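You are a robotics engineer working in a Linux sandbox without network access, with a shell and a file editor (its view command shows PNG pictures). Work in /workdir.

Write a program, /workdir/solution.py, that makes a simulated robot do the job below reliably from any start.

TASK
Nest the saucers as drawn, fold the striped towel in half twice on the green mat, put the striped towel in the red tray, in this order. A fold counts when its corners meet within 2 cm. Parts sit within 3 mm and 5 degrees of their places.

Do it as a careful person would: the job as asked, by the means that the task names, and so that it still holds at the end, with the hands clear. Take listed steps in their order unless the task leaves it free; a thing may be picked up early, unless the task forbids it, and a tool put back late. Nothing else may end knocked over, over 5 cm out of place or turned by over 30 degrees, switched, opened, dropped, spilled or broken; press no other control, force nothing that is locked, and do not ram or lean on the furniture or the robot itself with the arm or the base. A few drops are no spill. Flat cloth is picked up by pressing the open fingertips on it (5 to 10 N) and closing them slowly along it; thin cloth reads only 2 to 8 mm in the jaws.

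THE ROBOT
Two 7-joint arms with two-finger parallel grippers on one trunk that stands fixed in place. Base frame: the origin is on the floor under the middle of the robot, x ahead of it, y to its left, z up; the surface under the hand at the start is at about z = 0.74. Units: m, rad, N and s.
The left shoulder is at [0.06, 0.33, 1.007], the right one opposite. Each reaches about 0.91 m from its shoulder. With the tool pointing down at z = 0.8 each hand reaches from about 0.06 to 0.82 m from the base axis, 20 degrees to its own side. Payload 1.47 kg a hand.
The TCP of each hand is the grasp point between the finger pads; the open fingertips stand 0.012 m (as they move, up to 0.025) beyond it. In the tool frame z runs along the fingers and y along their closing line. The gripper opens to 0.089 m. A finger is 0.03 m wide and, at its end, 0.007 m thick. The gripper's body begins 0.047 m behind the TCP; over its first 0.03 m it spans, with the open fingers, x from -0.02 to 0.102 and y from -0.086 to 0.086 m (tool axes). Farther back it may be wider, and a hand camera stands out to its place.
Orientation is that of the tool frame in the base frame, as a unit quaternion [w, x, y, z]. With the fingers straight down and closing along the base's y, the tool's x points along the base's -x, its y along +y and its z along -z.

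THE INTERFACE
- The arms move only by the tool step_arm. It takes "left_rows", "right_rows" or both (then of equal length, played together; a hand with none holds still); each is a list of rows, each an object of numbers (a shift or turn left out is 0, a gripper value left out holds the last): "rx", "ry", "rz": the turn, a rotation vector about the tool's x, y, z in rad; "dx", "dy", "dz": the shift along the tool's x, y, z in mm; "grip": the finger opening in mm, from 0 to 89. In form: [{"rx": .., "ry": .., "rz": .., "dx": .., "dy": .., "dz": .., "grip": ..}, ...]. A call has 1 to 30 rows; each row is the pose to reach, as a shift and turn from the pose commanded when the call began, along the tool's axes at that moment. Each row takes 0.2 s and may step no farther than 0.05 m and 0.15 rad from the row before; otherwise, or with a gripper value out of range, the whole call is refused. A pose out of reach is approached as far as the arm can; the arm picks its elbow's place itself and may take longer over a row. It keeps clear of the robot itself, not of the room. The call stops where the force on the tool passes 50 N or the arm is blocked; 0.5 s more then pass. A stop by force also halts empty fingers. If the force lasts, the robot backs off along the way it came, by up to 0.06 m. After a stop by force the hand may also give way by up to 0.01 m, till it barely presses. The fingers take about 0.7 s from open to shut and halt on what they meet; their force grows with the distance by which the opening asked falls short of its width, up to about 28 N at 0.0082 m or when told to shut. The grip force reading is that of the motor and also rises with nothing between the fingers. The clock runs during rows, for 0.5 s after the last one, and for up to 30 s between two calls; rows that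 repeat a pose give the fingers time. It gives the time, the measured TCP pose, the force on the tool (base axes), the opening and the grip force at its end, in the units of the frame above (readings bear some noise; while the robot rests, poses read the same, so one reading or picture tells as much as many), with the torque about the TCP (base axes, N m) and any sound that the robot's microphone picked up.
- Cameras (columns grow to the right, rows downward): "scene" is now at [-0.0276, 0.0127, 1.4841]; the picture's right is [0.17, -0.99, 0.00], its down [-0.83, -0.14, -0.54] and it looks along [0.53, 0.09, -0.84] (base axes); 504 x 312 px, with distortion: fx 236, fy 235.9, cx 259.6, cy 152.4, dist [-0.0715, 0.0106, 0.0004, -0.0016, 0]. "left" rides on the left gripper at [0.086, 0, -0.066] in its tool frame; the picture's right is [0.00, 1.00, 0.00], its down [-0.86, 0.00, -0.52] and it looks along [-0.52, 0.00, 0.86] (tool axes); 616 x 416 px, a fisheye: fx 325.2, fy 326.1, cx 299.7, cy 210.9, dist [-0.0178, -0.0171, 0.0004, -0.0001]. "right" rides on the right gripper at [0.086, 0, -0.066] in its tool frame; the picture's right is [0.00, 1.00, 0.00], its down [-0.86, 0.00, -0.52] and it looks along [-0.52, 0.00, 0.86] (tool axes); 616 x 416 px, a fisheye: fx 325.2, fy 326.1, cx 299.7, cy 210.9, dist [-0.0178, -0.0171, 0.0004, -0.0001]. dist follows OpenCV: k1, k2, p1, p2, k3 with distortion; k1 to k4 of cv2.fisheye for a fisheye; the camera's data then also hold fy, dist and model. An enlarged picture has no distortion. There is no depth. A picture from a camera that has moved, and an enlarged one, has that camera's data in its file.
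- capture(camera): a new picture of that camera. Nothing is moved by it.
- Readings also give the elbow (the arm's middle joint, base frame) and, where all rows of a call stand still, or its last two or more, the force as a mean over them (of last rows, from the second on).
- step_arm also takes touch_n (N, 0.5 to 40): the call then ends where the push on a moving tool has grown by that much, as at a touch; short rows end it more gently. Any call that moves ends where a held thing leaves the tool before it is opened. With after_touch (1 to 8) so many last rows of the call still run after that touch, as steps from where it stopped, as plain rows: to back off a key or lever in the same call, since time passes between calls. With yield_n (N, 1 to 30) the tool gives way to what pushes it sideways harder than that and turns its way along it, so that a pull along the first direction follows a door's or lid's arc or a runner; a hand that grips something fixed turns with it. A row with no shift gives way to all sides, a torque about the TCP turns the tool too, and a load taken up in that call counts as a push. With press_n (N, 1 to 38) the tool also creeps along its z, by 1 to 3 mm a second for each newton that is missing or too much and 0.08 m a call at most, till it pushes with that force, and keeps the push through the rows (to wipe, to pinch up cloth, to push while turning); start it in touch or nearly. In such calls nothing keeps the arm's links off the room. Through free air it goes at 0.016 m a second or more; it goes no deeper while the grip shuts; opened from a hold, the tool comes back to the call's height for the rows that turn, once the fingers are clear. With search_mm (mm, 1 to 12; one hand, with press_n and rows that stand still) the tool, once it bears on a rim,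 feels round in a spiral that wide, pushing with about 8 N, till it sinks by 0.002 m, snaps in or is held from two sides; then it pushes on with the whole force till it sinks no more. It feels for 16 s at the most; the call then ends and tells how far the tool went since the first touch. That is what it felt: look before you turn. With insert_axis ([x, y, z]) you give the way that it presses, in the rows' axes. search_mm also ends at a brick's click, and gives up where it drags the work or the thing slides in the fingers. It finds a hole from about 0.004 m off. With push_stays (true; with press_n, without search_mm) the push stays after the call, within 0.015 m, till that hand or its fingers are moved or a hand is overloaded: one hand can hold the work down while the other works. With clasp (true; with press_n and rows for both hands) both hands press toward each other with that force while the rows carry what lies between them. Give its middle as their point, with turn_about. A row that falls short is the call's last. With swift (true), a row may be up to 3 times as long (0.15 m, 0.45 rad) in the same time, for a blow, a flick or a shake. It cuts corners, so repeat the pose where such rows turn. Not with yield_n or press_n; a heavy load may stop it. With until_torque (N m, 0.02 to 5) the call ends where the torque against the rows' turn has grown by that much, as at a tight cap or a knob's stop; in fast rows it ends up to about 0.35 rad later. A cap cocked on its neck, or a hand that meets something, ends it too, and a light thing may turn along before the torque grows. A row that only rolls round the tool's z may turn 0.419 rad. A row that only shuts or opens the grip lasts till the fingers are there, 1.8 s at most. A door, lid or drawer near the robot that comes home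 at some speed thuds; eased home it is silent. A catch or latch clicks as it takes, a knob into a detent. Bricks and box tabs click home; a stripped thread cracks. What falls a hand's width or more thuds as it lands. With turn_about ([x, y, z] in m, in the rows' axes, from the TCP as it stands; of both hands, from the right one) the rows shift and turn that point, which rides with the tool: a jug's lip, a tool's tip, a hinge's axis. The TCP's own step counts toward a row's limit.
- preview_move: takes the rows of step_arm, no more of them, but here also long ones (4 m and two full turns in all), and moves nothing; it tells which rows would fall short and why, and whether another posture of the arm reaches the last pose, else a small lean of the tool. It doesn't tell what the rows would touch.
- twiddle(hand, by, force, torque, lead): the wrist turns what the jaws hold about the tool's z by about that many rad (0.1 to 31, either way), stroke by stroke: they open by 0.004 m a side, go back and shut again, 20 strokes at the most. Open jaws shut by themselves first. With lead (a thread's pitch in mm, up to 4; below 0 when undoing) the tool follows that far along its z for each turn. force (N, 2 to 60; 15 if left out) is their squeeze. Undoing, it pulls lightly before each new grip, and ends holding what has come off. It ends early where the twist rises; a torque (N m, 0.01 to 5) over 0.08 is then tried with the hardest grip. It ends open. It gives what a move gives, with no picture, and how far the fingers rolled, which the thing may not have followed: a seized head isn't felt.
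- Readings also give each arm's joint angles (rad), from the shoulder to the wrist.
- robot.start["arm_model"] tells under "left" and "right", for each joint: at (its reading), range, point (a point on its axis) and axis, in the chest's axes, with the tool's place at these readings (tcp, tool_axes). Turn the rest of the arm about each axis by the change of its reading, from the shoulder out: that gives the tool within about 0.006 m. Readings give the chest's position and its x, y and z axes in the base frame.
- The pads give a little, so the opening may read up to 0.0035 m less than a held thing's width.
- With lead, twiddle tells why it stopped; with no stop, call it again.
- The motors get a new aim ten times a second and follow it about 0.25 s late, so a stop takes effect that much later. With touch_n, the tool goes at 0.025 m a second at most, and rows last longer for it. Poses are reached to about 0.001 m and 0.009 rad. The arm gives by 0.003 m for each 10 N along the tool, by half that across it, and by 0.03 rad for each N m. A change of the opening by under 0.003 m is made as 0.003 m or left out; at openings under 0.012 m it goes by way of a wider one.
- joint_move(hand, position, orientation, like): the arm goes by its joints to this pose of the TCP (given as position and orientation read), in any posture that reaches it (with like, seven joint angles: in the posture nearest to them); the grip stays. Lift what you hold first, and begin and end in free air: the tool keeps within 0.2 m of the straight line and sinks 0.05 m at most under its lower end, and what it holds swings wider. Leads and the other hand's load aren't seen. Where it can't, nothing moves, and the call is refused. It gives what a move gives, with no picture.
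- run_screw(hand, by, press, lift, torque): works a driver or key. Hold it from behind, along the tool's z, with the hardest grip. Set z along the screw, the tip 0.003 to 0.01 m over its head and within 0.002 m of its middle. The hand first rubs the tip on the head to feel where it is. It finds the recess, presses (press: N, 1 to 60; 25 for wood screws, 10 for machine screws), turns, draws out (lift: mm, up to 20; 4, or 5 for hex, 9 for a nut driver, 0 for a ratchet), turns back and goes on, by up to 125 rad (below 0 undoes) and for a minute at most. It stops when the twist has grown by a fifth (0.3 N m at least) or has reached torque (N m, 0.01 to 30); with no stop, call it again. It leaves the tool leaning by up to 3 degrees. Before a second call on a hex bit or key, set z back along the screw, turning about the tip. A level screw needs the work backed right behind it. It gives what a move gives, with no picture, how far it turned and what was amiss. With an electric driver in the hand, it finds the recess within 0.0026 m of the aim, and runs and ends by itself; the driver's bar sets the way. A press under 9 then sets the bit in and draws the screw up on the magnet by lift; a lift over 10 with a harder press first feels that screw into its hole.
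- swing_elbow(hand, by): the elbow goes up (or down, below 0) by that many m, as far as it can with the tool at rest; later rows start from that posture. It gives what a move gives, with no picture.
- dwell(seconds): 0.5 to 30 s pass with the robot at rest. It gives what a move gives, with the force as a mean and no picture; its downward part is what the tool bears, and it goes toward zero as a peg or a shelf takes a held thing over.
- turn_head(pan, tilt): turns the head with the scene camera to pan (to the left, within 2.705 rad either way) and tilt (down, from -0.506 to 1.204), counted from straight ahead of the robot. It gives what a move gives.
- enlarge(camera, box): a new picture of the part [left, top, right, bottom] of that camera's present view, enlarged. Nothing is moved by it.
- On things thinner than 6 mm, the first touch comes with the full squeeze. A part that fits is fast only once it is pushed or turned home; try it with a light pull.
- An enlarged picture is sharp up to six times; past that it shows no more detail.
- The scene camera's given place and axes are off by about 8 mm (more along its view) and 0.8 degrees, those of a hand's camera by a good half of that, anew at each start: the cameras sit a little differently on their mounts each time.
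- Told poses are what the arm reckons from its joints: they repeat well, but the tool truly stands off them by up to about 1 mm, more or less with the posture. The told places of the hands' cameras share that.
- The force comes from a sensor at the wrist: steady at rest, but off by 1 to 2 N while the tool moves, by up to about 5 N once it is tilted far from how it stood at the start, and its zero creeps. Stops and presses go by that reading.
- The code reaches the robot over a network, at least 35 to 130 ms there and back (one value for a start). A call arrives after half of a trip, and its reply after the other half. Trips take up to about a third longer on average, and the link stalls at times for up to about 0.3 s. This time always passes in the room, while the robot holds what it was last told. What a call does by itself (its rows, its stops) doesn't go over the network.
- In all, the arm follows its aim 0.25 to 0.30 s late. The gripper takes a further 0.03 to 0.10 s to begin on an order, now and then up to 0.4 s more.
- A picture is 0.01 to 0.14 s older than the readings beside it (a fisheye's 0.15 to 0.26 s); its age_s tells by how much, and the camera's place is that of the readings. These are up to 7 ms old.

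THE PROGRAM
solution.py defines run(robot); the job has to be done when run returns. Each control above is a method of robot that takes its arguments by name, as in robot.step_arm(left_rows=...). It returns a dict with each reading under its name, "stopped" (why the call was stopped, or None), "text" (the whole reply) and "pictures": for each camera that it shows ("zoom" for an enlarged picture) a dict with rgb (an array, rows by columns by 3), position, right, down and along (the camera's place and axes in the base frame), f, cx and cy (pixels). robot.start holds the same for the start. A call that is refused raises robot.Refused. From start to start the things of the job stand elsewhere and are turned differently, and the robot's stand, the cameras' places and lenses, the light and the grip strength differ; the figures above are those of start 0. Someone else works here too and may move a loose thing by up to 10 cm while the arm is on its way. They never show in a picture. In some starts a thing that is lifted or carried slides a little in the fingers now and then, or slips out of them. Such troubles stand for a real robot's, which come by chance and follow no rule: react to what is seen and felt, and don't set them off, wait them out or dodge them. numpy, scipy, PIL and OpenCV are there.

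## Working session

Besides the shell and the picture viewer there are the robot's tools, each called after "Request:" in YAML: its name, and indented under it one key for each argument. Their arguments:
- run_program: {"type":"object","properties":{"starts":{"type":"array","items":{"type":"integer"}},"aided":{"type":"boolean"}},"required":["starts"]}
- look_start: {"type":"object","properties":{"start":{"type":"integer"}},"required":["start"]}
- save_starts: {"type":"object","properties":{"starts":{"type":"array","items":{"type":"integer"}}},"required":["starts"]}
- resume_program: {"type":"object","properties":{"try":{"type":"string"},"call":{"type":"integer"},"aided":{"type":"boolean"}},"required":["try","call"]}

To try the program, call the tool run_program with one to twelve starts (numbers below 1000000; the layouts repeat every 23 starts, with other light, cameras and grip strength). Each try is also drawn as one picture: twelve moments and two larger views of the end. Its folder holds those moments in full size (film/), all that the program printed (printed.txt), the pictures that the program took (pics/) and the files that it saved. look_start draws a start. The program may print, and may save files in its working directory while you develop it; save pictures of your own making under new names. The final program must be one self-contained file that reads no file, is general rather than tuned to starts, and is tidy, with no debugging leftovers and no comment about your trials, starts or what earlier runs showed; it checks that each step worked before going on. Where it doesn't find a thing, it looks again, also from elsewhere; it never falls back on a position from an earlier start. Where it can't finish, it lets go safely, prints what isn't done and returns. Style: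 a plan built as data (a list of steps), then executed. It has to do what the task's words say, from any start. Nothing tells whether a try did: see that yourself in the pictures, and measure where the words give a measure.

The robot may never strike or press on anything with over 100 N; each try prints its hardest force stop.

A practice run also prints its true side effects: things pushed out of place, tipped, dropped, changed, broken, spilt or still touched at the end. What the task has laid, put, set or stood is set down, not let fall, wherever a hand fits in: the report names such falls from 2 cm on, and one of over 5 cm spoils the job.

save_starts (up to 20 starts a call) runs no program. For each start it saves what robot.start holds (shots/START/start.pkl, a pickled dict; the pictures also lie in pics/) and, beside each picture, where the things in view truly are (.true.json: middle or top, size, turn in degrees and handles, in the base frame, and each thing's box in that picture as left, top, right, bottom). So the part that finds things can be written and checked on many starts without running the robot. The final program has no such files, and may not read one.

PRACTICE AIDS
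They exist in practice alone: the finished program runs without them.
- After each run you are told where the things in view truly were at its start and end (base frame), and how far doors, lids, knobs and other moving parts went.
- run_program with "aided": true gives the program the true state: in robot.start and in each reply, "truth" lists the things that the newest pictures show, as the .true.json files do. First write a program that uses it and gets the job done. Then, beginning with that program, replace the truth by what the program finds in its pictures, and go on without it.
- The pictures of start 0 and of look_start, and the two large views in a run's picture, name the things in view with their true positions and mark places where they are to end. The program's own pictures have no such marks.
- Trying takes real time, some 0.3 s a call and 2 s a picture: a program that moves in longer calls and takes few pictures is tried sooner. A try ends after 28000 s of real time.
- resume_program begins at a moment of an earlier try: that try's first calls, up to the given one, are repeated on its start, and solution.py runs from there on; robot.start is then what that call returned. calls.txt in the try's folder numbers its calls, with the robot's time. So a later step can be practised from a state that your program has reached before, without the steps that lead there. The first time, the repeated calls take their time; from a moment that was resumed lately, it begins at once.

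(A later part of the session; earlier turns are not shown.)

```bash
cd /workdir && cat src/c_view.py src/d_mat.py src/e_round.py
```

```text
# ---------------------------------------------------------------------------------------------- cameras

class View:
    """A picture with its camera's geometry, corrected by the error of the camera's mount."""

    def __init__(self, camera, picture, body, mount=np.zeros(6)):
        self.camera, self.picture, self.body = camera, picture, body
        self.rgb = np.asarray(picture["rgb"], np.float32)
        self.told_axes = np.array([picture["right"], picture["down"], picture["along"]]).T
        self.remount(mount)

    def remount(self, mount):
        """mount: the camera's shift and turn, in the axes of its body."""
        self.position = np.array(self.picture["position"]) + self.body @ mount[:3]
        self.axes = Rotation.from_rotvec(self.body @ mount[3:]).as_matrix() @ self.told_axes
        return self

    def project(self, points):
        local = (np.asarray(points, float) - self.position) @ self.axes
        depth = np.maximum(local[..., 2], 1e-6)
        a, b = local[..., 0] / depth, local[..., 1] / depth
        k = self.picture.get("dist")
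        if k is not None and self.picture.get("model") == "fisheye":
            radius = np.hypot(a, b) + 1e-12
            t = np.arctan(radius)
            scale = t * (1 + k[0] * t ** 2 + k[1] * t ** 4 + k[2] * t ** 6 + k[3] * t ** 8) / radius
            a, b = a * scale, b * scale
        elif k is not None:
            r2 = np.minimum(a * a + b * b, 2.5)
            scale = 1 + k[0] * r2 + k[1] * r2 ** 2 + k[4] * r2 ** 3
            a, b = (a * scale + 2 * k[2] * a * b + k[3] * (r2 + 2 * a * a),
                    b * scale + k[2] * (r2 + 2 * b * b) + 2 * k[3] * a * b)
        focal = self.picture["f"]
        return np.stack([focal * a + self.picture["cx"], self.picture.get("fy", focal) * b + self.picture["cy"]], -1)

    def colours(self, points):
        """The colours at a two-dimensional array of points; black outside the picture."""
        pixels = np.clip(self.project(points), -10, 5000).astype(np.float32)
        return cv2.remap(self.rgb, pixels[..., 0], pixels[..., 1], cv2.INTER_LINEAR)


class Eyes:
    """The cameras, with what has been learnt about their mounts."""

    def __init__(self, robot):
        self.robot = robot
        self.mounts = {camera: np.zeros(6) for camera in ("scene",) + HANDS}
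        self.head = None

    def look(self, camera):
        picture = self.robot.capture(camera=camera)["pictures"][camera]
        body = np.array([picture["right"], picture["down"], picture["along"]]).T
        view = View(camera, picture, body, self.mounts[camera])
        if camera == "scene":
            self.head = view
        return view

    def aim_head(self, point):
        self.robot.turn_head(pan=float(np.clip(heading(point), -1.0, 1.0)),
                             tilt=float(np.clip(np.arctan2(0.74, np.hypot(point[0], point[1]) + 0.03), 0.5, 1.15)))
        return self.look("scene")

    def enlarge(self, centre, half_x, half_y):
        """The scene camera's enlarged picture of a rectangle of the table."""
        corners = [centre + X * i * half_x + Y * j * half_y for i in (-1, 1) for j in (-1, 1)]
        pixels = self.head.remount(self.mounts["scene"]).project(corners)
        size = np.array(self.head.rgb.shape[1::-1])
        box = np.r_[np.clip(pixels.min(0), 0, size - 40), np.clip(pixels.max(0), 40, size)]
        picture = self.robot.enlarge(camera="scene", box=[int(side) for side in box])["pictures"]["zoom"]
        return View("scene", picture, self.head.body, self.mounts["scene"])


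# ---------------------------------------------------------------------------------------------- mat and tray

class Rectangle(namedtuple("Rectangle", "centre angle size")):
    """A level rectangle whose first side runs about along x."""

    @property
    def axes(self):
        return np.array([along(self.angle), along(self.angle + PI / 2)])

    def local(self, points):
        return (np.asarray(points) - self.centre) @ self.axes.T

    def point(self, ahead, left):
        return self.centre + np.array([ahead, left]) @ self.axes

    def inset(self, points):
        """How far inside the rectangle the points lie."""
        return (self.size / 2 - np.abs(self.local(points))).min(-1)

    def sides(self):
        """Each side's outward normal, its distance from the centre and its half length."""
        return [(self.axes[i] * sign, self.size[i] / 2, self.size[1 - i] / 2) for i in (0, 1) for sign in (1, -1)]


def grid(centre, half_x, half_y, cell):
    """Points that cover a level rectangle, rows along x and columns along y."""
    xs, ys = np.arange(-half_x, half_x, cell), np.arange(-half_y, half_y, cell)
    return centre + xs[:, None, None] * X + ys[None, :, None] * Y


def tints(rgb):
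    """How much greener than red, and than blue, colours are, whatever their brightness."""
    logs = np.log(np.maximum(rgb, 0) + 8.0)
    return logs[..., 1] - logs[..., 0], logs[..., 1] - logs[..., 2]


def is_mat(rgb):
    over_red, over_blue = tints(rgb)
    return (over_red > 0.27) & (over_blue > -0.12)


def is_red(rgb):
    over_red, over_blue = tints(rgb)
    return (over_red < -0.55) & (over_blue < 0.6)


def tidy(mask, size):
    """The mask without specks and threads under this size."""
    return cv2.morphologyEx(mask.astype(np.uint8), cv2.MORPH_OPEN, np.ones((size, size), np.uint8))


def largest_patch(mask):
    count, labels, stats, _ = cv2.connectedComponentsWithStats(mask.astype(np.uint8), connectivity=4)
    return labels == 1 + np.argmax(stats[1:, cv2.CC_STAT_AREA]) if count > 1 else np.zeros(mask.shape, bool)


def bounding_rectangle(points):
    (_, _), (_, _), degrees = cv2.minAreaRect(points[:, :2].astype(np.float32))
    frame = Rectangle(at(np.zeros(2), points[0, 2]), (np.radians(degrees) + PI / 4) % (PI / 2) - PI / 4, None)
    low, high = np.percentile(frame.local(points), [0.2, 99.8], axis=0)
    return Rectangle(frame.point(*(low + high) / 2), frame.angle, high - low)


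def rough_mat(view):
    """The mat, placed by its right edge since the towel may hide its left one; None if it is not in view."""
    points = grid(np.array([0.55, 0.0, TABLE]), 0.5, 0.8, 0.004)
    patch = largest_patch(tidy(is_mat(cv2.blur(view.colours(points), (3, 3))), 5))
    if patch.sum() * 0.004 ** 2 < 0.3 * MAT_SIZE.prod():
        return None
    seen = bounding_rectangle(points[patch])
    return Rectangle(seen.point(0.0, (MAT_SIZE[1] - seen.size[1]) / 2), seen.angle, MAT_SIZE)


def mat_edges(view, mat, search):
    """Where the mat meets the bare table: the number of the side, and the ray in the camera's axes."""
    offsets = np.arange(-search - 0.006, search + 0.006, 0.0005)
    found = []
    for number, (normal, distance, half) in enumerate(mat.sides()):
        bases = mat.centre + normal * distance + np.arange(0.012 - half, half - 0.01, 0.008)[:, None] * leftward(normal)
        lines = bases[:, None] + offsets[:, None] * normal
        rgb = np.mean([view.colours(lines + leftward(normal) * shift) for shift in (-0.002, 0.0, 0.002)], axis=0)
        over_red, over_blue = tints(rgb)
        green, wood = is_mat(rgb), (over_red < 0.0) & (over_red > -0.45) & (over_blue > 0.07)
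        for line, red, inside, outside in zip(lines, rgb[..., 0], green, wood):
            ends = np.flatnonzero(inside[:-20] & inside[3:-17] & outside[17:-3] & outside[20:])
            if len(ends) == 0:
                continue
            first = ends[len(ends) // 2] if ends[-1] - ends[0] < 20 else ends[0]
            profile = red[first:first + 21]
            dark, light = profile[:4].mean(), profile[-4:].mean()
            if light > 1.6 * dark:
                edge = line[first] + normal * 0.0005 * (np.sum(np.clip((light - profile) / (light - dark), 0, 1)) - 0.5)
                found.append((number, *unit((edge - view.position) @ view.axes)))
    return np.array(found).reshape(-1, 4)


def calibrate(views, mat):
    """Find the mat and the errors of the cameras' mounts together, so that all views agree on the mat's edges."""
    cameras = sorted({view.camera for view in views})
    spreads = np.concatenate([np.repeat([0.008, 0.014] if camera == "scene" else [0.004, 0.008], 3)
                              for camera in cameras])

    def unpack(values):
        mounts = dict(zip(cameras, values[5:].reshape(-1, 6)))
        for view in views:
            view.remount(mounts[view.camera])
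        return Rectangle(at(values, TABLE), values[2], values[3:5]), mounts

    def misses(values):
        sides = unpack(values)[0].sides()
        normals, distances = np.array([side[0] for side in sides]), np.array([side[1] for side in sides])
        parts = []
        for view, found in zip(views, edges):
            rays, numbers = found[:, 1:] @ view.axes.T, found[:, 0].astype(int)
            points = view.position + rays * ((TABLE - view.position[2]) / rays[:, 2:])
            parts.append(((points - at(values, TABLE)) * normals[numbers]).sum(1) - distances[numbers])
        return np.concatenate(parts)

    def residuals(values, tolerance):
        miss = misses(values) / tolerance
        return np.r_[0.5 * np.sign(miss) * np.sqrt(np.log1p(miss ** 2)),
                     values[5:] / spreads, (values[3:5] - MAT_SIZE) / 0.001]

    values = np.r_[mat.centre[:2], mat.angle, MAT_SIZE, np.zeros(len(spreads))]
    for search, tolerances in ((0.045, (0.02, 0.005)), (0.012, (0.002,)), (0.004, (0.0007,))):
        edges = [mat_edges(view, unpack(values)[0], search) for view in views]
        for tolerance in tolerances:
            values = least_squares(residuals, values, args=(tolerance,), x_scale=0.005, max_nfev=25).x
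    miss = np.abs(misses(values))
    if min(len(found) for found in edges) < 15 or np.median(miss) > 0.0015:
        raise Trouble("the cameras do not agree on the mat")
    return unpack(values)


def find_tray(view):
    """The tray's rim; None if it is not wholly in view."""
    points = grid(np.array([0.65, 0.3, TRAY_RIM]), 0.45, 0.5, 0.003)
    patch = largest_patch(tidy(is_red(cv2.blur(view.colours(points), (3, 3))), 3))
    if patch.sum() < 1000:
        return None
    seen = bounding_rectangle(points[patch])
    return seen if np.abs(np.sort(seen.size) - TRAY_SIZE).max() < 0.035 else None


# ---------------------------------------------------------------------------------------------- saucers, lid, stand

# A round thing is placed by the centre of its rim. Its outline is a list of circles: radius, depth under the rim,
# the half that shows as an edge (+1 toward the camera, -1 away from it) and whether white lies inside that edge.
Shape = namedtuple("Shape", "radius rim outline")
Sighting = namedtuple("Sighting", "centre axis support")

SAUCER = Shape(0.029, 0.018, ((0.0253, 0.0, 1, True), (0.0253, 0.002, -1, True), (0.029, 0.0, -1, False)))
LID = Shape(0.0285, 0.009, ((0.0285, 0.0, 1, False), (0.0285, 0.0, -1, False)))
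STAND = Shape(0.042, 0.014, ((0.042, 0.0, -1, False), (0.042, 0.014, 1, False)))
HUES = {"red": 0, "orange": 25, "yellow": 50, "green": 132, "blue": 224}


def shape_of(name):
    return {"lid": LID, "stand": STAND}.get(name, SAUCER)


def hue_and_saturation(rgb):
    hsv = cv2.cvtColor(np.ascontiguousarray(rgb, np.float32) / 255, cv2.COLOR_RGB2HSV)
    return hsv[..., 0], hsv[..., 1] * hsv[..., 2] / (hsv[..., 2] + 0.05)


def hue_gap(hue, other):
    return np.abs((hue - other + 180) % 360 - 180)


def spokes(axis, count=60):
    first = unit(np.cross(axis, Y))
    angles = np.arange(count) * 2 * PI / count
    return np.cos(angles)[:, None] * first + np.sin(angles)[:, None] * np.cross(axis, first)


def ring_mean(image, inner, outer, cell):
    reach = np.arange(-int(outer / cell) - 1, int(outer / cell) + 2) * cell
    distance = np.hypot(reach[:, None], reach[None])
    kernel = ((distance >= inner) & (distance <= outer)).astype(np.float32)
    return cv2.filter2D(image.astype(np.float32), -1, kernel / kernel.sum(), borderType=cv2.BORDER_CONSTANT)


def candidates(view, name, centre, half, count=3):
    """The likeliest places of a round thing within a square at the height of centre, the best first."""
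    cell = 0.0015
    points = grid(centre, half, half, cell)
    rgb = view.colours(points)
    hue, saturation = hue_and_saturation(rgb)
    if name == "lid":
        pale = rgb.min(-1) / 255 * (saturation < 0.17)
        score = ring_mean(pale, 0.0, 0.026, cell) - ring_mean(pale, 0.031, 0.040, cell)
        score -= 2 * ring_mean(saturation > 0.3, 0.0, 0.026, cell)
        score -= 0.7 * ring_mean((saturation > 0.5) & ~is_mat(rgb), 0.024, 0.031, cell)
    elif name == "stand":
        brown = (hue_gap(hue, 18) < 13) & (saturation > 0.2) & (saturation < 0.7)
        score = ring_mean(brown, 0.0, 0.040, cell) - ring_mean(brown, 0.046, 0.056, cell)
    else:
        tinted = np.clip(saturation - 0.2, 0, 0.4) / 0.4 * np.exp(-(hue_gap(hue, HUES[name]) / 15) ** 2)
        score = ring_mean(tinted, 0.025, 0.030, cell) - 1.5 * ring_mean(saturation > 0.25, 0.0, 0.021, cell)
    places = []
    while len(places) < count and score.max() > 0.08:
        places.append(points[np.unravel_index(np.argmax(score), score.shape)])
        score[np.linalg.norm(points - places[-1], axis=-1) < 0.03] = 0.0
    return places


def outline_edges(view, shape, centre, axis, search):
    """Rays to the edges seen near a shape's outline, each with its circle's radius and depth; and the share seen."""
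    offsets = np.arange(-search - 0.001, search + 0.0011, 0.0002)
    directions = spokes(axis)
    toward = directions @ unit(view.position - centre)
    found, tried = [], 0
    for radius, depth, half, white_inside in shape.outline:
        chosen = directions[toward * half > 0]
        lines = centre - axis * depth + chosen[:, None] * (radius + offsets[:, None])
        rgb = cv2.GaussianBlur(view.colours(lines), (9, 1), 1.5)
        change = rgb[:, 6:] - rgb[:, :-6]
        if white_inside:
            saturation = hue_and_saturation(rgb)[1]
            strength = (rgb.min(-1)[:, :-6] - rgb.min(-1)[:, 6:]) * (saturation[:, 6:] > saturation[:, :-6] + 0.06)
        else:
            strength = np.linalg.norm(change, axis=-1)
        best = np.argmax(strength * np.exp(-0.5 * (offsets[3:-3] / search) ** 2), axis=1)
        tried += len(chosen)
        for line, profile, i in zip(lines, strength, best):
            if 0 < i < len(profile) - 1 and profile[i] > 10:
                weights = np.maximum(profile[max(i - 4, 0):i + 5] - 0.7 * profile[i], 0)
                edge = weights @ line[3:-3][max(i - 4, 0):i + 5] / weights.sum()
                found.append((*unit(edge - view.position), radius, depth))
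    return np.array(found).reshape(-1, 5), tried


def fit_round(view, shape, centre, axis=Z, height_spread=0.003, tilt_spread=0.2):
    """Fit a shape's outline to the picture, from a guess that is good to some millimetres."""
    def unpack(values):
        return values[:3], unit(np.r_[values[3:], 1.0])

    def misses(values):
        middle, normal = unpack(values)
        offset = view.position - (middle - edges[:, 4:] * normal)
        points = offset - edges[:, :3] * ((offset @ normal) / (edges[:, :3] @ normal))[:, None]
        return np.linalg.norm(points, axis=1) - edges[:, 3]

    def residuals(values, tolerance):
        miss = misses(values) / tolerance
        return np.r_[0.6 * np.sign(miss) * np.sqrt(np.log1p(miss ** 2)),
                     (values[2] - guess[2]) / height_spread, (values[3:] - guess[3:]) / tilt_spread]

    values = guess = np.r_[centre, axis[:2] / axis[2]]
    for search in (0.006, 0.004, 0.002, 0.001):
        edges, tried = outline_edges(view, shape, *unpack(values), search)
        if len(edges) < 15:
            return Sighting(centre, axis, 0.0)
        values = least_squares(residuals, values, args=(search / 3.5,), x_scale=[0.001] * 3 + [0.03] * 2,
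                               max_nfev=15).x
    return Sighting(*unpack(values), float(np.sum(np.abs(misses(values)) < 0.0006)) / tried)


def looks_like(view, name, sighting):
    """Whether a fitted outline holds the colours of the named thing."""
    def colours(radii):
        return hue_and_saturation(view.colours(sighting.centre + spokes(sighting.axis)[:, None] * np.c_[radii]))

    if name == "stand":
        hue, saturation = colours([0.032, 0.035, 0.038])
        return np.mean((hue_gap(hue, 20) < 16) & (saturation > 0.12)) > 0.5
    if np.median(colours([0.008, 0.014, 0.020])[1]) > 0.25:
        return False
    hue, saturation = colours([0.026, 0.0265] if name == "lid" else [0.026, 0.027, 0.028])
    if name == "lid":
        return np.mean(saturation > 0.3) < 0.2
    return np.mean((saturation > 0.3) & (hue_gap(hue, HUES[name]) < (22 if name in ("green", "blue") else 12))) > 0.35


def find_round(view, name, centre, half, **spreads):
    """The named thing within a square about centre, at about that height; None if it is not seen there."""
    for place in candidates(view, name, centre, half):
        sighting = fit_round(view, shape_of(name), place, **spreads)
        if sighting.support > 0.45 and looks_like(view, name, sighting):
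            return sighting
    return None
```

```bash
cd /workdir && cat dev/tv.py /tmp/t3.py; cat dev/s1.py; cat v.sh show.sh sl.sh st.py mont.py
```

```text
import json,glob,pickle,sys
exec(''.join(open(f).read() for f in sorted(glob.glob('/workdir/src/[a-f]_*.py'))))
np.set_printoptions(precision=2,suppress=True,linewidth=200)
def loadpic(f):
    j=json.load(open(f[:-4]+'.json')); j['rgb']=cv2.imread(f)[:,:,::-1].copy(); return j
def mkview(cam,p,mount=np.zeros(6)):
    return View(cam,p,np.array([p['right'],p['down'],p['along']]).T,mount)
exec(open('/workdir/dev/tv.py').read())
import time
d='runs/085_start0/pics/'
V=[mkview('scene',loadpic(d+'004_zoom.png'))]+[mkview('right',loadpic(d+n+'_right.png')) for n in ('011','015','020','023')]
m,mo=calibrate(V,rough_mat(V[0])); ims=[]
def draw(v,s,shape):
    u=v.project(s.centre); h=0.045/np.linalg.norm(s.centre-v.position)*v.picture['f']; k=150/h
    im=cv2.warpAffine(v.rgb,np.array([[k,0,150-k*u[0]],[0,k,150-k*u[1]]]),(300,300),flags=cv2.INTER_CUBIC).clip(0,255).astype(np.uint8)
    D=spokes(s.axis)
    for r,dz,hf,_ in shape.outline:
        for p in v.project(s.centre-s.axis*dz+D[(D@(v.position-s.centre))*hf>0]*r): cv2.circle(im,tuple(((p-u)*k+150).round().astype(int)),1,(255,0,255),-1)
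    ims.append(im)
for n,name,P in (('029','blue',[0.33,-0.353,0.764]),('050','green',[0.511,-0.228,0.764]),('072','yellow',[0.411,-0.187,0.761]),('093','orange',[0.51,-0.415,0.762]),('114','red',[0.425,-0.304,0.764]),('135','lid',[0.313,-0.211,0.755]),('020','stand',[0.605,-0.257,0.76]),('045','blue',[0.605,-0.256,0.773]),('129','red',[0.606,-0.257,0.827]),('150','lid',[0.605,-0.257,0.83]),('032','blue',[0.33,-0.353,0.764]),('137','lid',[0.313,-0.211,0.755])):
    v=mkview('right',loadpic(d+n+'_right.png'),mo['right']); t=time.time(); s=find_round(v,name,np.array(P)+[0.02,0.02,0],0.12)
    if s is None: print(n,name,'none',[((c-P)*1000).round() for c in candidates(v,name,np.array(P),0.12)]); s=fit_round(v,shape_of(name),np.array(P))
    print(n,name,(s.centre-P)*1000,np.degrees(s.axis[:2]),round(s.support,2),round(time.time()-t,2)); draw(v,s,shape_of(name))
cv2.imwrite('v_a.png',np.vstack([np.hstack(ims[i:i+4]) for i in (0,4,8)])[...,::-1])
import json
EX=np.array([1.,0,0]); EY=np.array([0,1.,0])
ORDER=['blue mixing saucer','green mixing saucer','yellow mixing saucer','orange mixing saucer','red mixing saucer','saucer lid']
def cen(x,n): t=x.T[n]; return np.array(t['centre'])
def main(robot):
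    x=X(robot); h='right'
    x.upd(robot.turn_head(pan=0.0,tilt=0.95)); park(x,None,-PI/2); x.cap('scene'); m=mat(x)
    x.zoom('scene',[100,50,400,236])
    L=x.T.get('saucer leaflet')
    x.upd(robot.turn_head(pan=0.3,tilt=0.7)); x.zoom('scene',[170,30,350,150]); x.upd(robot.turn_head(pan=0.0,tilt=0.95))
    for dx,dy,z,yw in ((0.0,-0.12,0.98,-PI/2),(0.02,-0.12,0.98,-PI),(-0.02,-0.12,0.98,0),(0.05,-0.2,0.88,0)):
        x.go({h:([m[0]+dx,m[1]+dy,z],yw)}); x.call('w',right_rows=[{}]); x.cap(h)
    S=cen(x,'saucer stand'); top=0.757
    def sp(z,yw): return reach(h,at(S,z)-UP*tip(58),yw,(0,0),58)
    for n in ORDER:
        p=cen(x,n); others=[cen(x,k) for k in ORDER+['saucer stand'] if k!=n]
        def clear(yw):
            a=np.array([-np.sin(yw),np.cos(yw),0]); return min(0.06,min(np.linalg.norm((p+a*k*0.042-q)[:2]) for q in others for k in (1,-1)))-0.002*abs(yw+0.3)
        yw=max(np.arange(-1.6,0.61,0.1),key=clear)
        x.go({h:(at(x.pos(h),max(0.9,x.pos(h)[2])),)}); x.go({h:(at(p,0.9),yw)},grip=76); x.go({h:(at(p,0.825),yw)}); x.call('w',right_rows=[{}]); x.cap(h); q=cen(x,n)
        print('NOTE',n,'moved',np.round((q-p)*1000),'tilt',x.T[n]['tilt'],'yaw',round(yw,2))
        if np.linalg.norm(q-p)>0.002: p=q; yw=max(np.arange(-1.6,0.61,0.1),key=clear); x.go({h:(at(p,0.825),yw)}); x.cap(h); p=cen(x,n)
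        z0=p[2]-x.T[n]['size'][2]/2; zg=z0+0.005+tip(58)
        x.go({h:(at(p,zg),yw)},step=0.02); x.cap(h); print('NOTE   at grasp',np.round((cen(x,n)-p)*1000))
        x.call('shut',right_rows=[{'grip':45}]*2); x.go({h:(at(p,zg+0.03),yw)},step=0.015); x.cap(h); print('NOTE   held',np.round((cen(x,n)-x.pos(h))*1000,1),x.T[n]['tilt'],x.st['right_opening'],x.st['right_finger_force'])
        zt=top+zg-z0; S=cen(x,'saucer stand')
        x.go({h:(at(p,max(zt+0.02,zg+0.03)),yw)},step=0.02); x.go({h:(at(S,zt+0.02),0)},step=0.03); x.cap(h); d=cen(x,n)-x.pos(h); print('NOTE   over',np.round(d*1000,1),x.T[n]['tilt'],x.st['right_opening'],np.round((cen(x,'saucer stand')-S)*1000))
        S=cen(x,'saucer stand'); x.go({h:(at(S-d,zt+0.006),0)}); x.go({h:(at(S-d,zt-0.008),0)},step=0.002,touch_n=3,tag='down')
        print('NOTE   touch',round((x.pos(h)[2]-zt)*1000,1),x.st['right_ft_force'])
        x.call('open',right_rows=[{'grip':76}]*2); x.go({h:(x.pos(h)+UP*0.06,)},step=0.02); x.cap(h); t=x.T[n]
        print('NOTE   set',np.round((cen(x,n)-S)*1000,1),t['tilt'],t['foot_top_z']); top=t['foot_top_z'][1]-0.003
    park(x); x.cap('scene')
cd /workdir; (cat dev/x1.py dev/$1.py; echo "V=dict($2)") > solution.py
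for d in $(ls -d runs/* | tail -${1:-1}); do echo $d; grep -E "${2:-#|close|NOTE}" $d/log.txt | cut -c1-230; done
sh show.sh $1 "#|NOTE" | cut -c1-250 | awk '/^NOTE   /{sub(/^NOTE  /,""); printf "%s |",$0; next}{printf "\n%s |",$0}' | tr -s ' ' | sed 's/ mixing saucer//; s/NOTE //'
import sys,glob,cv2,numpy as np
ims=[]
for d in sorted(glob.glob('runs/*'))[-int(sys.argv[1]):]:
    i=cv2.imread(d+'/strip.png')
    if i is not None: cv2.putText(i,d[5:],(4,16),0,0.5,(0,255,255),1); ims.append(i)
H=max(i.shape[0] for i in ims); cv2.imwrite("v_a.png",np.hstack([np.pad(i,((0,H-i.shape[0]),(0,0),(0,0))) for i in ims])[:int(sys.argv[2]) if len(sys.argv)>2 else H])
import sys,cv2,numpy as np
w=int(sys.argv[1]); cols=int(sys.argv[2]); ims=[]
for f in sys.argv[3:]:
    i=cv2.imread(f); h=int(w*416/616); s=min(w/i.shape[1],h/i.shape[0]); i=cv2.resize(i,None,fx=s,fy=s,interpolation=cv2.INTER_AREA); o=np.zeros((h,w,3),np.uint8); o[:i.shape[0],:i.shape[1]]=i[:h,:w]; ims.append(o)
ims+=[ims[0]*0]*(-len(ims)%cols)
cv2.imwrite('v_a.png',np.vstack([np.hstack(ims[i:i+cols]) for i in range(0,len(ims),cols)]))
```

```bash
cd /workdir && cat dev/e48.py; cat dev/x1.py
```

```text
EX=np.array([1.,0,0]); EY=np.array([0,1.,0])
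def cxm(m): return min(max(m[0]-0.045,0.45),m[0]+0.04)
def onmat(x):
    m=mat(x); FL,NL,NR,FR=look(x); e=unit(FR-NR); u=np.array([-e[1],e[0],0])
    p=FR-e*0.15+u*0.03; q=np.array([cxm(m),np.clip(0,m[1]-0.025,m[1]+0.025)-0.18,0])
    setdown(x,{'right':(p,yaw_cam('right',u))},89,6); z=x.pos('right')[2]
    k=p+(q-p)*np.array([1,0.55,0])
    x.go({'right':(at(k,z),-PI/2)},step=0.02,press_n=6); x.go({'right':(at(q,z),-PI/2)},step=0.02,press_n=6); rise(x,['right'],0.12)
def crease(x,v,ims):
    park(x,yaw_cam('left',EY),yaw_cam('right',EX)); FL,NL,NR,FR=rel2(x,'flat',2); ims.append(x.zoom('scene',[130,60,390,268])['rgb']); e=unit(FL-NL); u=np.cross(UP,e); h='left'
    G={h:(NL-u*v['io']/1000+e*v['dc']/1000,yaw_cam(h,u))}
    plough2(x,G,e,v['dc']+10,7,t2=1.4,tmax=0.09,lift=False)
    x.call('open',left_rows=[{'grip':40}]*2); rise(x,[h],0.05)
def fold1(x,v,ims):
    m=mat(x); sg=1; far,near=('right','left')
    park(x,*[yaw_cam(h,EX if h==far else -EX) for h in HANDS])
    c=rel2(x,'creased',2); a0,a1,b0,b1=frame(c,'x'); u=unit(a1+b1-a0-b0); e=np.cross(u,UP); fi=v['fi']; b=u*v['b1']/1000; o=c.mean(0)
    G={far:(o+e*(((a0+a1)/2-o)@e-fi)+b,yaw_cam(far,e)),near:(o+e*(((b0+b1)/2-o)@e+0.02)+b,yaw_cam(near,-e))}
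    l=np.linalg.norm(reach(far,at(G[far][0],0.742),G[far][1],(0,0),out=e)[2])
    G[far]=(*G[far],e*l); pinch(x,G)
    P={h:x.pos(h)+x.R(h)[:,2]*0.024 for h in G}; z0=P[near][2]-0.74; C=(P[far]+P[near])/2; th=ang(P[far]-P[near]); half=(0.28-fi)/2; h0=np.linalg.norm(P[far]-P[near])/2
    cx=cxm(m)-(fi-0.02)/2
    def pose(y,z,a,cx,r,hf):
        ee=np.array([np.cos(r),np.sin(r),0])
        return {h:reach(h,np.array([cx,y,0.74+z])+ee*k*hf,yaw_cam(h,ee*k),-EY*sg*a,out=EX) for h,k in ((far,1),(near,-1))}
    y0=-sg*0.09; y1=y0+sg*v['run']
    poly(x,pose,[(C[1],z0,0,C[0],th,h0),(C[1],0.15,0,C[0],th,h0),((C[1]+y0)/2,0.222,0,cx,0,half),(y0,0.222,0,cx,0,half)],step=0.015); rel2(x,'hang',2)
    poly(x,pose,[(y0,0.222,0,cx,0,half),(y0+sg*0.01,0.205,0,cx,0,half),(y1,0.008,v['ll'],cx,0,half)],step=0.012); print('NOTE lean',round(l,2),h0,half)
    x.call('open',**{h+'_rows':[{'grip':25}]*2 for h in G}); x.go({h:(x.pos(h)-x.R(h)[:,2]*0.07,) for h in G},step=0.02)
    x.go({'left':(x.pos('left')+[0,0.15,0.05],),'right':(x.pos('right')+[-0.03,-0.15,0.1],)}); park(x,yaw_cam('left',EY),yaw_cam('right',-EY)); ims.append(x.zoom('scene',[170,90,390,266])['rgb'])
def fold2(x,v,ims):
    FL,NL,NR,FR=rel2(x,'f1'); e=unit(FL+FR-NL-NR); u=np.cross(UP,e); o=at((NL+NR)/2,0.74); A,B='left','right'
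    def snap(t=None,c=B):
        ims.append(x.zoom(c,[170,120,430,328])['rgb'])
        if t: rel2(x,t)
    ya,yb=yaw_cam(A,u),yaw_cam(B,-u)
    def Q(s,t,z): return o+(e*s+u*t+UP*z)/1000
    plough2(x,{A:(Q(v['d']-6,v['ic'],0),ya),B:(Q(v['dB'],v['io'],0),yb)},e,v['d']+12,v['F'],t2=2.5,tmax=0.15,stages=1); snap('up')
    P={h:x.pos(h)+x.R(h)[:,2]*0.024 for h in HANDS}; yw={A:ya,B:yb}
    F=(FL+FR)/2; lat=(F-o)@u; S={h:(F-P[h])@e-v[k]/1000 for h,k in ((A,'shortA'),(B,'short'))}; H=0.10; l=v['lean']; zr=v['zr']/1000
    def pose(f,s,z,a): return {h:reach(h,at(P[h]+e*(f*S[h]+s)+u*lat*f,0.74+z),yw[h],e[:2]*a,out=EX) for h in HANDS}
    poly(x,pose,[(0,0,.046,0.12),(0,0.04,H*0.85,0),(.5,0,H,-0.1),(1,-0.05,H*0.75,-l*0.7),(1,-0.01,zr+0.018,-l),(1,0,zr,-l)],step=0.012); snap('down')
    x.call('open',**{h+'_rows':[{'grip':30}]*2 for h in HANDS})
    poly(x,pose,[(1,0,zr,-l),(1,0.005,zr,0),(1,0.055,zr,0.1)],step=0.008); rise(x,HANDS,0.04)
    park(x); rel2(x,'free'); ims.append(x.zoom('scene',[180,80,360,224])['rgb'])
def carry(x,v,ims):
    h='left'; t=x.T['striped towel']; C=np.array(t['corners']); T=mat(x)+[0.2,0.375,0]
    lf=C[np.argsort(-C[:,1])[:2]]; lf=lf[np.argsort(lf[:,0])]; u=unit(lf[1]-lf[0]); e=np.cross(u,UP); p=at(lf.mean(0),0.74); yw=yaw_cam(h,u)
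    plough2(x,{h:(p+e*0.024,yw)},e,40,9,t2=5,tmax=0.18)
    P=x.pos(h)+x.R(h)[:,2]*0.024; y1=yaw_cam(h,EX); gx=T[0]
    end=np.array([gx,T[1]+0.082]); L=0.14; tail=P[:2]+e[:2]*L; pts=[(P[0],P[1],P[2]-0.74,0.1,yw)]
    W=[P[:2]-e[:2]*0.001,np.array([gx+0.015,min(P[1]+0.6*(gx-P[0])+0.03,end[1]-0.1)]),end-[0,0.03]]
    for a,b in zip(W[:-1],W[1:]):
        for q in np.linspace(a,b,int(np.linalg.norm(b-a)/0.015)+2)[1:]:
            d=unit(q-tail); tail=q-d[:2]*L; pts.append((q[0],q[1],0.07,0.2,y1+ang(d)-PI/2))
    def pose(px,py,z,a,yw): return {h:reach(h,np.array([px,py,0.74+z]),yw,-np.array([-np.sin(yw-y1),np.cos(yw-y1)])*a,out=EX)}
    poly(x,pose,pts+[(end[0],end[1],0.025,0.4,pts[-1][4])],step=0.02)
    x.call('open',left_rows=[{'grip':22}]*2); x.go({h:(x.pos(h)-x.R(h)[:,2]*0.08,)},step=0.02)
    ims.append(x.zoom(h,[60,0,540,384])['rgb']); c=np.array(x.T['striped towel']['own_corners']); print('NOTE tray',np.round((c-c[0])*1000).astype(int).tolist(),'max',round(1000*np.linalg.norm(c[:,None]-c[None],axis=2).max()),np.round((np.array(x.T['striped towel']['corners'])-T)*1000).astype(int).tolist())
def main(robot):
    v=dict(stage=0,io=22,dc=42,fi=0.025,b1=0,run=0.21,ll=0.3,ic=170,d=33,dB=22,F=7,lean=0.4,zr=14,short=24,shortA=28)
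    k=int(np.argmin(np.abs(np.array(V['T'])-robot.start['time']))); v.update(V['S'][k]); print('NOTE',V['S'][k])
    x=X(robot); x.cap('scene'); ims=[]
    try:
        if v['stage']<1: robot.turn_head(pan=0.0,tilt=0.95); park(x,None,-PI/2); x.cap('scene'); onmat(x)
        if v['stage']<2: crease(x,v,ims); fold1(x,v,ims)
        fold2(x,v,ims); carry(x,v,ims)
    finally:
        ims=[cv2.resize((255*(i/255.)**0.7).astype(np.uint8),(160,128),interpolation=cv2.INTER_AREA) for i in ims]; ims+=[ims[0]*0]*(6-len(ims))
        cv2.imwrite('strip.png',np.vstack(ims)[...,::-1])
import numpy as np, cv2, builtins
from scipy.spatial.transform import Rotation as Rot
np.set_printoptions(precision=4,suppress=True,linewidth=200)
_LOG=open('log.txt','w')
def print(*a): builtins.print(*a,file=_LOG,flush=True)
PI=np.pi; UP=np.array([0,0,1.]); HANDS=('left','right')
def Rq(q): return Rot.from_quat([q[1],q[2],q[3],q[0]]).as_matrix()
def down(yaw=0,lean=(0,0)):
    return Rot.from_rotvec([lean[1],-lean[0],0]).as_matrix()@Rot.from_euler('z',yaw).as_matrix()@np.diag([-1.,1,-1])
def tip(g): return float(np.interp(g,[0,6,15,30,45,60,75,89],[.0242,.0249,.0253,.0249,.0235,.0211,.0172,.0122]))
def unit(v):
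    v=np.array([v[0],v[1],0.]); return v/np.linalg.norm(v)
def ang(v): return np.arctan2(v[1],v[0])
def at(p,z): return np.array([p[0],p[1],z])
def yaw_cam(h,d):
    a=ang(d)-PI; mid=2.57 if h=='left' else -2.5
    return a+2*PI*np.round((mid-a)/(2*PI))
class X:
    def __init__(s,robot):
        s.r=robot; s.T={}; s.upd(robot.start)
    def upd(s,r):
        if 'left_position' in r: s.st=r
        for t in r.get('truth',[]): s.T[t['name']]=t
        return r
    def pos(s,h): return np.array(s.st[h+'_position'])
    def R(s,h): return Rq(s.st[h+'_orientation'])
    def state(s,h):
        R=s.R(h); z=R[:,2]; n=np.hypot(z[0],z[1]); lean=z[:2]/max(n,1e-9)*np.arctan2(n,-z[2])
        Q=down(0,lean)@np.diag([-1.,1,-1]); cam=Q.T@R[:,0]
        return s.pos(h),yaw_cam(h,cam),lean
    def rows(s,h,pts,grip=None):
        p0,R0=s.pos(h),s.R(h); out=[]
        for p,yaw,lean in pts:
            d=R0.T@(np.array(p)-p0); rv=Rot.from_matrix(R0.T@down(yaw,lean)).as_rotvec()
            row=dict(zip(('dx','dy','dz','rx','ry','rz'),map(float,np.r_[d*1000,rv])))
            if grip is not None: row['grip']=float(grip)
            out.append(row)
        return out
    def go(s,G,step=0.04,grip=None,tag='',**k):
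        A={};B={};n=1
        for h,g in G.items():
            a=s.state(h); g=list(g)+[None]*(3-len(g))
            b=[np.array(g[i],float) if g[i] is not None else a[i] for i in range(3)]
            if g[1] is not None and g[2] is None: b[2]=np.zeros(2)
            A[h],B[h]=a,b
            n=max(n,int(max(np.linalg.norm(b[0]-a[0])/step,(abs(b[1]-a[1])+np.linalg.norm(b[2]-a[2]))/0.135))+1)
        m=22 if max(abs(B[h][1]-A[h][1]) for h in G)>2.9 else 30
        for i0 in range(0,n,m):
            ts=[(i+1)/n for i in range(i0,min(n,i0+m))]
            r=s.call(tag,**{h+'_rows':s.rows(h,[[a+(b-a)*t for a,b in zip(A[h],B[h])] for t in ts],grip) for h in G},**k)
        return r
    def path(s,P,tag='',grip=None,**k): return s.call(tag,**{h+'_rows':s.rows(h,P[h],grip) for h in P},**k)
    def call(s,tag='',**k):
        r=s.upd(s.r.step_arm(**k))
        for h in HANDS:
            if h+'_rows' in k:
                print(f"{r['time']:.1f}",tag,h,r[h+'_position'],'F',r[h+'_ft_force'],'T',r[h+'_torque'],'op',r[h+'_opening'],r[h+'_finger_force'],r['stopped'] or '')
        std=('time','left_','right_','chest','head pan','left joints allow','right joints allow','stops so far')
        for l in r['text'].split('\n'):
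            if not l.startswith(std): print('    #',tag,l[:200])
        return r
    def cap(s,c): return s.upd(s.r.capture(camera=c))['pictures'][c]
    def zoom(s,c,box): return s.upd(s.r.enlarge(camera=c,box=box))['pictures']['zoom']
def mat(x): return np.array(x.T['green mat']['top'])
def look(x,tag=None):
    x.zoom('scene',[100,50,400,236]); t=x.T['striped towel']; c=np.array(t['own_corners'])
    if tag:
        d=np.linalg.norm(c[:,None]-c[None],axis=2)*1000
        print('NOTE',tag,np.round((c-mat(x))*1000).astype(int).tolist(),'L%.0f R%.0f F%.0f N%.0f max%.0f'%(d[0,1],d[2,3],d[0,3],d[1,2],d.max()),'open',t.get('lies_open'),'top',t['top_z'])
    return c
def rise(x,hands,dz=0.08,**k): x.go({h:(x.pos(h)+UP*dz,) for h in hands},**{'step':0.025,**k})
def park(x,yl=None,yr=None):
    x.go({'left':([0.4,0.5,1.0],yl,(0,0)),'right':([0.4,-0.5,1.0],yr,(0,0))})
def setdown(x,G,g,F,z=0.742,keep=False):
    G={h:(v[0],v[1],np.array(v[2][:2]) if len(v)>2 else np.zeros(2)) for h,v in G.items()}
    def pose(v,up):
        R=down(v[1],v[2]); return (at(v[0],z+0.015*np.linalg.norm(v[2]))-R[:,2]*tip(g)+UP*up,v[1],v[2])
    x.go({h:pose(v,0.06) for h,v in G.items()},grip=None if keep else g)
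    x.go({h:pose(v,0.003) for h,v in G.items()},step=0.02)
    x.call('press',**{h+'_rows':[{}]*5 for h in G},press_n=F)
def slide(x,G,E,g=89,F=6,step=0.02):
    setdown(x,G,g,F)
    x.go({h:(at(p,x.pos(h)[2]),y) for h,(p,y) in E.items()},step=step,press_n=F,tag='slide')
    rise(x,G)
def close(x,hands,g,F,dg=3.1):
    gs=list(np.arange(g-dg,11,-dg))+[0,0]
    for i in range(0,len(gs),30): x.call('close',**{h+'_rows':[{'grip':float(a)} for a in gs[i:i+30]] for h in hands},press_n=F)
def frame(c,axis):
    # returns corners (a0,a1,b0,b1): a = left hand's edge, b = right hand's edge; 0 = minus side, 1 = plus side
    FL,NL,NR,FR=c
    return (FR,FL,NR,NL) if axis=='x' else (NL,FL,NR,FR)
def reflat(x,axis,k0=1):
    for k in (k0,-k0):
        a0,a1,b0,b1=frame(look(x),axis); u=unit(a1+b1-a0-b0); e=unit(a0+a1-b0-b1)
        A,B=(a1,b1) if k>0 else (a0,b0); half=0.21 if axis=='x' else 0.15
        goal=(mat(x)-(A+B)/2)@u*k+half+(0.03 if k==k0 else 0)
        G={'left':(A-u*k*0.035-e*0.04,yaw_cam('left',e)),'right':(B-u*k*0.035+e*0.04,yaw_cam('right',-e))}
        slide(x,G,{h:(p+u*k*max(goal,0.01),y) for h,(p,y) in G.items()},g=30,step=0.015)
def pinch(x,G,g=44,F=6,z=0.742,dg=3.1):
    setdown(x,G,g,F,z); close(x,G,g,F,dg)
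    o=[x.st[h+'_opening'] for h in G]
    x.go({h:(at(x.pos(h),0.81),) for h in G},step=0.01,grip=0)
    print('NOTE pinch',o,[(x.st[h+'_opening'],x.st[h+'_finger_force']) for h in G])
def lay(x,G,d,half,end,run,lean=0.0,zl=0.770,drag=0.0,tag='',pics=False,og=25):
    # end: where the fold ends along d, from the pinch
    P={h:x.pos(h) for h in G}; top=0.741+half+0.013+0.012
    def pose(s,z,a=0): return {h:(at(P[h]+d*s,z),G[h][1],-d[:2]*a+(np.array(G[h][2][:2]) if len(G[h])>2 else 0)) for h in G}
    x.go(pose(end-drag-run,top),step=0.012,tag='lift'); look(x,tag+' hang')
    if pics:
        for h in G: x.cap(h)
    pts=[pose(end-drag-run+run*t,zl+(top-zl)*(1-t),lean*t) for t in np.linspace(0,1,27)[1:]]
    pts+=[pose(end-drag*(1-t),zl,lean) for t in (.33,.66,1)]
    x.path({h:[p[h] for p in pts] for h in G},'lay'); look(x,tag+' laid')
    if pics:
        for h in G: x.cap(h)
    x.call('open',**{h+'_rows':[{'grip':og}]*2 for h in G})
    x.go({h:(x.pos(h)-x.R(h)[:,2]*0.07,) for h in G},step=0.015)
    if pics:
        for h in G: x.cap(h)
    return look(x,tag+' free')
def strip(c):
    FL,NL,NR,FR=c; e=unit(FL+FR-NL-NR); u=np.array([-e[1],e[0],0]); return (FL+FR+NL+NR)/4,e,u
def reflat2(x,w=0.205,F=6):
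    for k,extra in ((1,0.025),(-1,0)):
        c=look(x); o,e,u=strip(c); E=(c[0]+c[3])/2 if k>0 else (c[1]+c[2])/2
        goal=(mat(x)-E)@e*k+0.15+extra
        G={'left':(E-e*k*0.035+u*(w-0.03),yaw_cam('left',u)),'right':(E-e*k*0.035+u*0.03,yaw_cam('right',-u))}
        slide(x,G,{h:(p+e*k*max(goal,0.01),y) for h,(p,y) in G.items()},g=30,step=0.015,F=F)
def stretch2(x,ins=0.045,F=6):
    c=look(x); o,e,u=strip(c); A=(c[0]+c[3])/2; B=(c[1]+c[2])/2
    miss=0.30-min(np.linalg.norm(c[0]-c[1]),np.linalg.norm(c[2]-c[3])); sh=(mat(x)-o)@e
    G={'left':(A-e*0.05+u*ins,yaw_cam('left',u)),'right':(B+e*0.05+u*ins,yaw_cam('right',-u))}
    slide(x,G,{h:(p+e*(sh+k*(miss/2+0.004)),y) for k,(h,(p,y)) in zip((1,-1),G.items())},g=10,step=0.005,F=F)
def rel(x,tag):
    c=look(x); d=np.linalg.norm(c[:,None]-c[None],axis=2)*1000; r=np.round((c-c[2])*1000).astype(int)
    print('NOTE',tag,'FL',r[0].tolist(),'NL',r[1].tolist(),'FR',r[3].tolist(),'z',round((c[2,2]-0.74)*1000),'max',round(d.max())); return c
def lay2(x,G,P,d,half,end,touch=0.02,drag=0.06,run=1.1,lean=0.4,lean0=0.0,zl=0.770,step=0.008,tag='',hang=False):
    top=0.741+half+0.013; R=(top-touch-zl)*run
    def pose(s,z,a=0): return {h:(at(P[h]+d*s,z),G[h][1],-d[:2]*a+(np.array(G[h][2][:2]) if len(G[h])>2 else 0)) for h in G}
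    s0=end-R-drag-touch-0.012
    x.go(pose((x.pos('left')-P['left'])@d*0.5+s0*0.5,top+0.012),step=0.015,tag='lift')
    x.go(pose(s0,top+0.012,lean0),step=0.015,tag='lift')
    if hang: rel(x,tag+' hang')
    K=np.array([(s0,top+0.012,lean0),(s0+touch+0.012,top-touch,lean0),(end-R,top-touch,lean0),(end,zl,lean)])
    L=np.r_[0,np.cumsum(np.linalg.norm(np.diff(K[:,:2],axis=0),axis=1)+1e-6)]; n=int(L[-1]/step)+1
    pts=[pose(*[np.interp(t,L,K[:,j]) for j in range(3)]) for t in np.linspace(0,L[-1],n+1)[1:]]
    for i in range(0,n,30): x.path({h:[p[h] for p in pts[i:i+30]] for h in G},'lay')
    return rel(x,tag+' laid')
def plough(x,G,e,g=46,F=6,dg=3.1,z=0.742,hold=1.0):
    setdown(x,G,g,F,z)
    gs=list(np.arange(g-dg,11,-dg))+[0,0]; rows={}
    for h in G:
        R=x.R(h); rows[h+'_rows']=[dict(zip(('dx','dy','dz'),map(float,R.T@(e*(g-max(a,4))/2*hold))),grip=float(a)) for a in gs]
    x.call('close',**rows,press_n=F)
    o=[x.st[h+'_opening'] for h in G]
    x.go({h:(at(x.pos(h),0.81),) for h in G},step=0.01,grip=0)
    print('NOTE plough',o,[(x.st[h+'_opening'],x.st[h+'_finger_force']) for h in G])
def poly(x,pose,K,step=0.015,tag='lay'):
    K=np.array(K,float); pts=[]
    for a,b in zip(K[:-1],K[1:]):
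        A,B=pose(*a),pose(*b); n=int(max(max(np.linalg.norm(A[h][0]-B[h][0])/step,(abs(A[h][1]-B[h][1])+np.linalg.norm(np.array(A[h][2])-B[h][2]))/0.07) for h in A))+1
        pts+=[pose(*(a+(b-a)*t)) for t in np.linspace(0,1,n+1)[1:]]
    for i in range(0,len(pts),30): x.path({h:[p[h] for p in pts[i:i+30]] for h in pts[0]},tag)
def plough2(x,G,e,g=72,F=7,dg=3.1,t2=3.0,tmax=0.13,stages=1,ff=0,snap=None,pleat=0,lift=True):
    # G: hand -> (point of the holding finger's inner face, yaw); e points from the edge into the cloth
    tl=lambda g:min(tmax,t2/(g+7))
    setdown(x,{h:(v[0]-e*g/2000,v[1],e*tl(g)) for h,v in G.items()},g,F,0.740)
    gs=list(np.arange(g-dg,11,-dg))+[0,0]; g0=g
    def tcp(h,g):
        R=down(G[h][1],e*tl(max(g,8))); a=R[:,1]*np.sign(R[:,1]@e)
        return -a*max(g,6)/2000-R[:,2]*(tip(g) if ff else 0.023),G[h][1],e[:2]*tl(max(g,8))
    if snap: snap()
    for part in np.array_split(np.array(gs),stages):
        rows={}
        for h in G:
            p0,_,_=tcp(h,g0); R0=down(G[h][1],e*tl(max(g0,8))); rr=[]
            for a in part:
                p,yw,l=tcp(h,a); rr.append(dict(zip(('dx','dy','dz','rx','ry','rz'),map(float,np.r_[R0.T@(p-p0)*1000,Rot.from_matrix(R0.T@down(yw,l)).as_rotvec()])),grip=float(a)))
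            rows[h+'_rows']=rr
        x.call('close',**rows,press_n=F); g0=part[-1]
        if snap: snap()
    o=[x.st[h+'_opening'] for h in G]
    if pleat:
        P={h:x.pos(h)+x.R(h)[:,2]*0.024 for h in G}
        def pose(z,a): return {h:(P[h]+UP*(z+0.011*(abs(np.sin(a))-np.sin(tmax))*(abs(a)>tmax))-down(G[h][1],e[:2]*a)[:,2]*0.024,G[h][1],e[:2]*a) for h in G}
        poly(x,pose,[(0,tmax),(0.002,0),(0.003,-pleat)],tag='pleat'); poly(x,pose,[(0.003,-pleat),(0.02,-pleat/2),(0.044,-0.1)],step=0.01)
    elif lift: x.go({h:(at(x.pos(h),0.81),) for h in G},step=0.01,grip=0)
    print('NOTE plough',o,[(x.st[h+'_opening'],x.st[h+'_finger_force']) for h in G])
    if snap: snap()
def rel2(x,tag,ref=0):
    c=look(x); d=np.linalg.norm(c[:,None]-c[None],axis=2)*1000; o=c[ref].copy(); o[2]=0.74
    print('NOTE',tag,*[n+str(q).replace(' ','') for n,q in zip(('FL','NL','NR','FR'),np.round((c-o)*1000).astype(int).tolist())],'max %.0f xy %.0f'%(d.max(),1000*np.linalg.norm((c[:,None]-c[None])[...,:2],axis=2).max())); return c
def run(robot):
    try: main(robot)
    except Exception:
        import traceback; print('NOTE CRASH',[l.strip() for l in traceback.format_exc().splitlines() if "solution.py" in l][-2:],traceback.format_exc().splitlines()[-1])
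def reach(h,tipp,yaw,lean,g=0,out=None):
    sh=np.array([0.06,0.33 if h=='left' else -0.33,1.007]); out=unit(tipp-sh)[:2] if out is None else out[:2]
    for a in np.arange(0,0.8,0.01):
        l=np.array(lean[:2])+out*a; z=down(yaw,l)[:,2]; p=tipp-z*tip(g)
        if np.linalg.norm(p-z*0.247-sh)<0.695: break
    return p,yaw,l
```

```bash
cd /workdir && python3 /tmp/t3.py
```

```text
029 blue [0.21 0.69 0.64] [-3.13 -0.84] 0.69 0.04
050 green [0.15 0.56 0.46] [-2.35  1.59] 0.81 0.04
072 yellow [0.21 1.97 1.04] [-1.81  8.79] 0.93 0.05
093 orange [ 1.5  -1.66 -3.08] [-0.61 -7.49] 0.64 0.05
114 red [0.58 0.71 0.46] [-3.33  0.86] 0.79 0.04
135 lid [-1.34  1.3   4.56] [-1.01  0.53] 0.98 0.03
020 stand [-0.79  1.57 -3.2 ] [-5.28  3.37] 0.55 0.04
045 blue [0.05 0.57 0.66] [-3.05  0.19] 0.98 0.04
129 red [-0.13  1.17  0.85] [-2.97  0.25] 0.86 0.04
150 lid [-0.96  0.9   4.82] [-1.37  0.39] 1.0 0.03
032 blue [-3.66  3.47  3.64] [2.95 1.88] 0.54 0.04
137 lid [-1.15  1.16  3.06] [-0.24  0.31] 0.92 0.04
```

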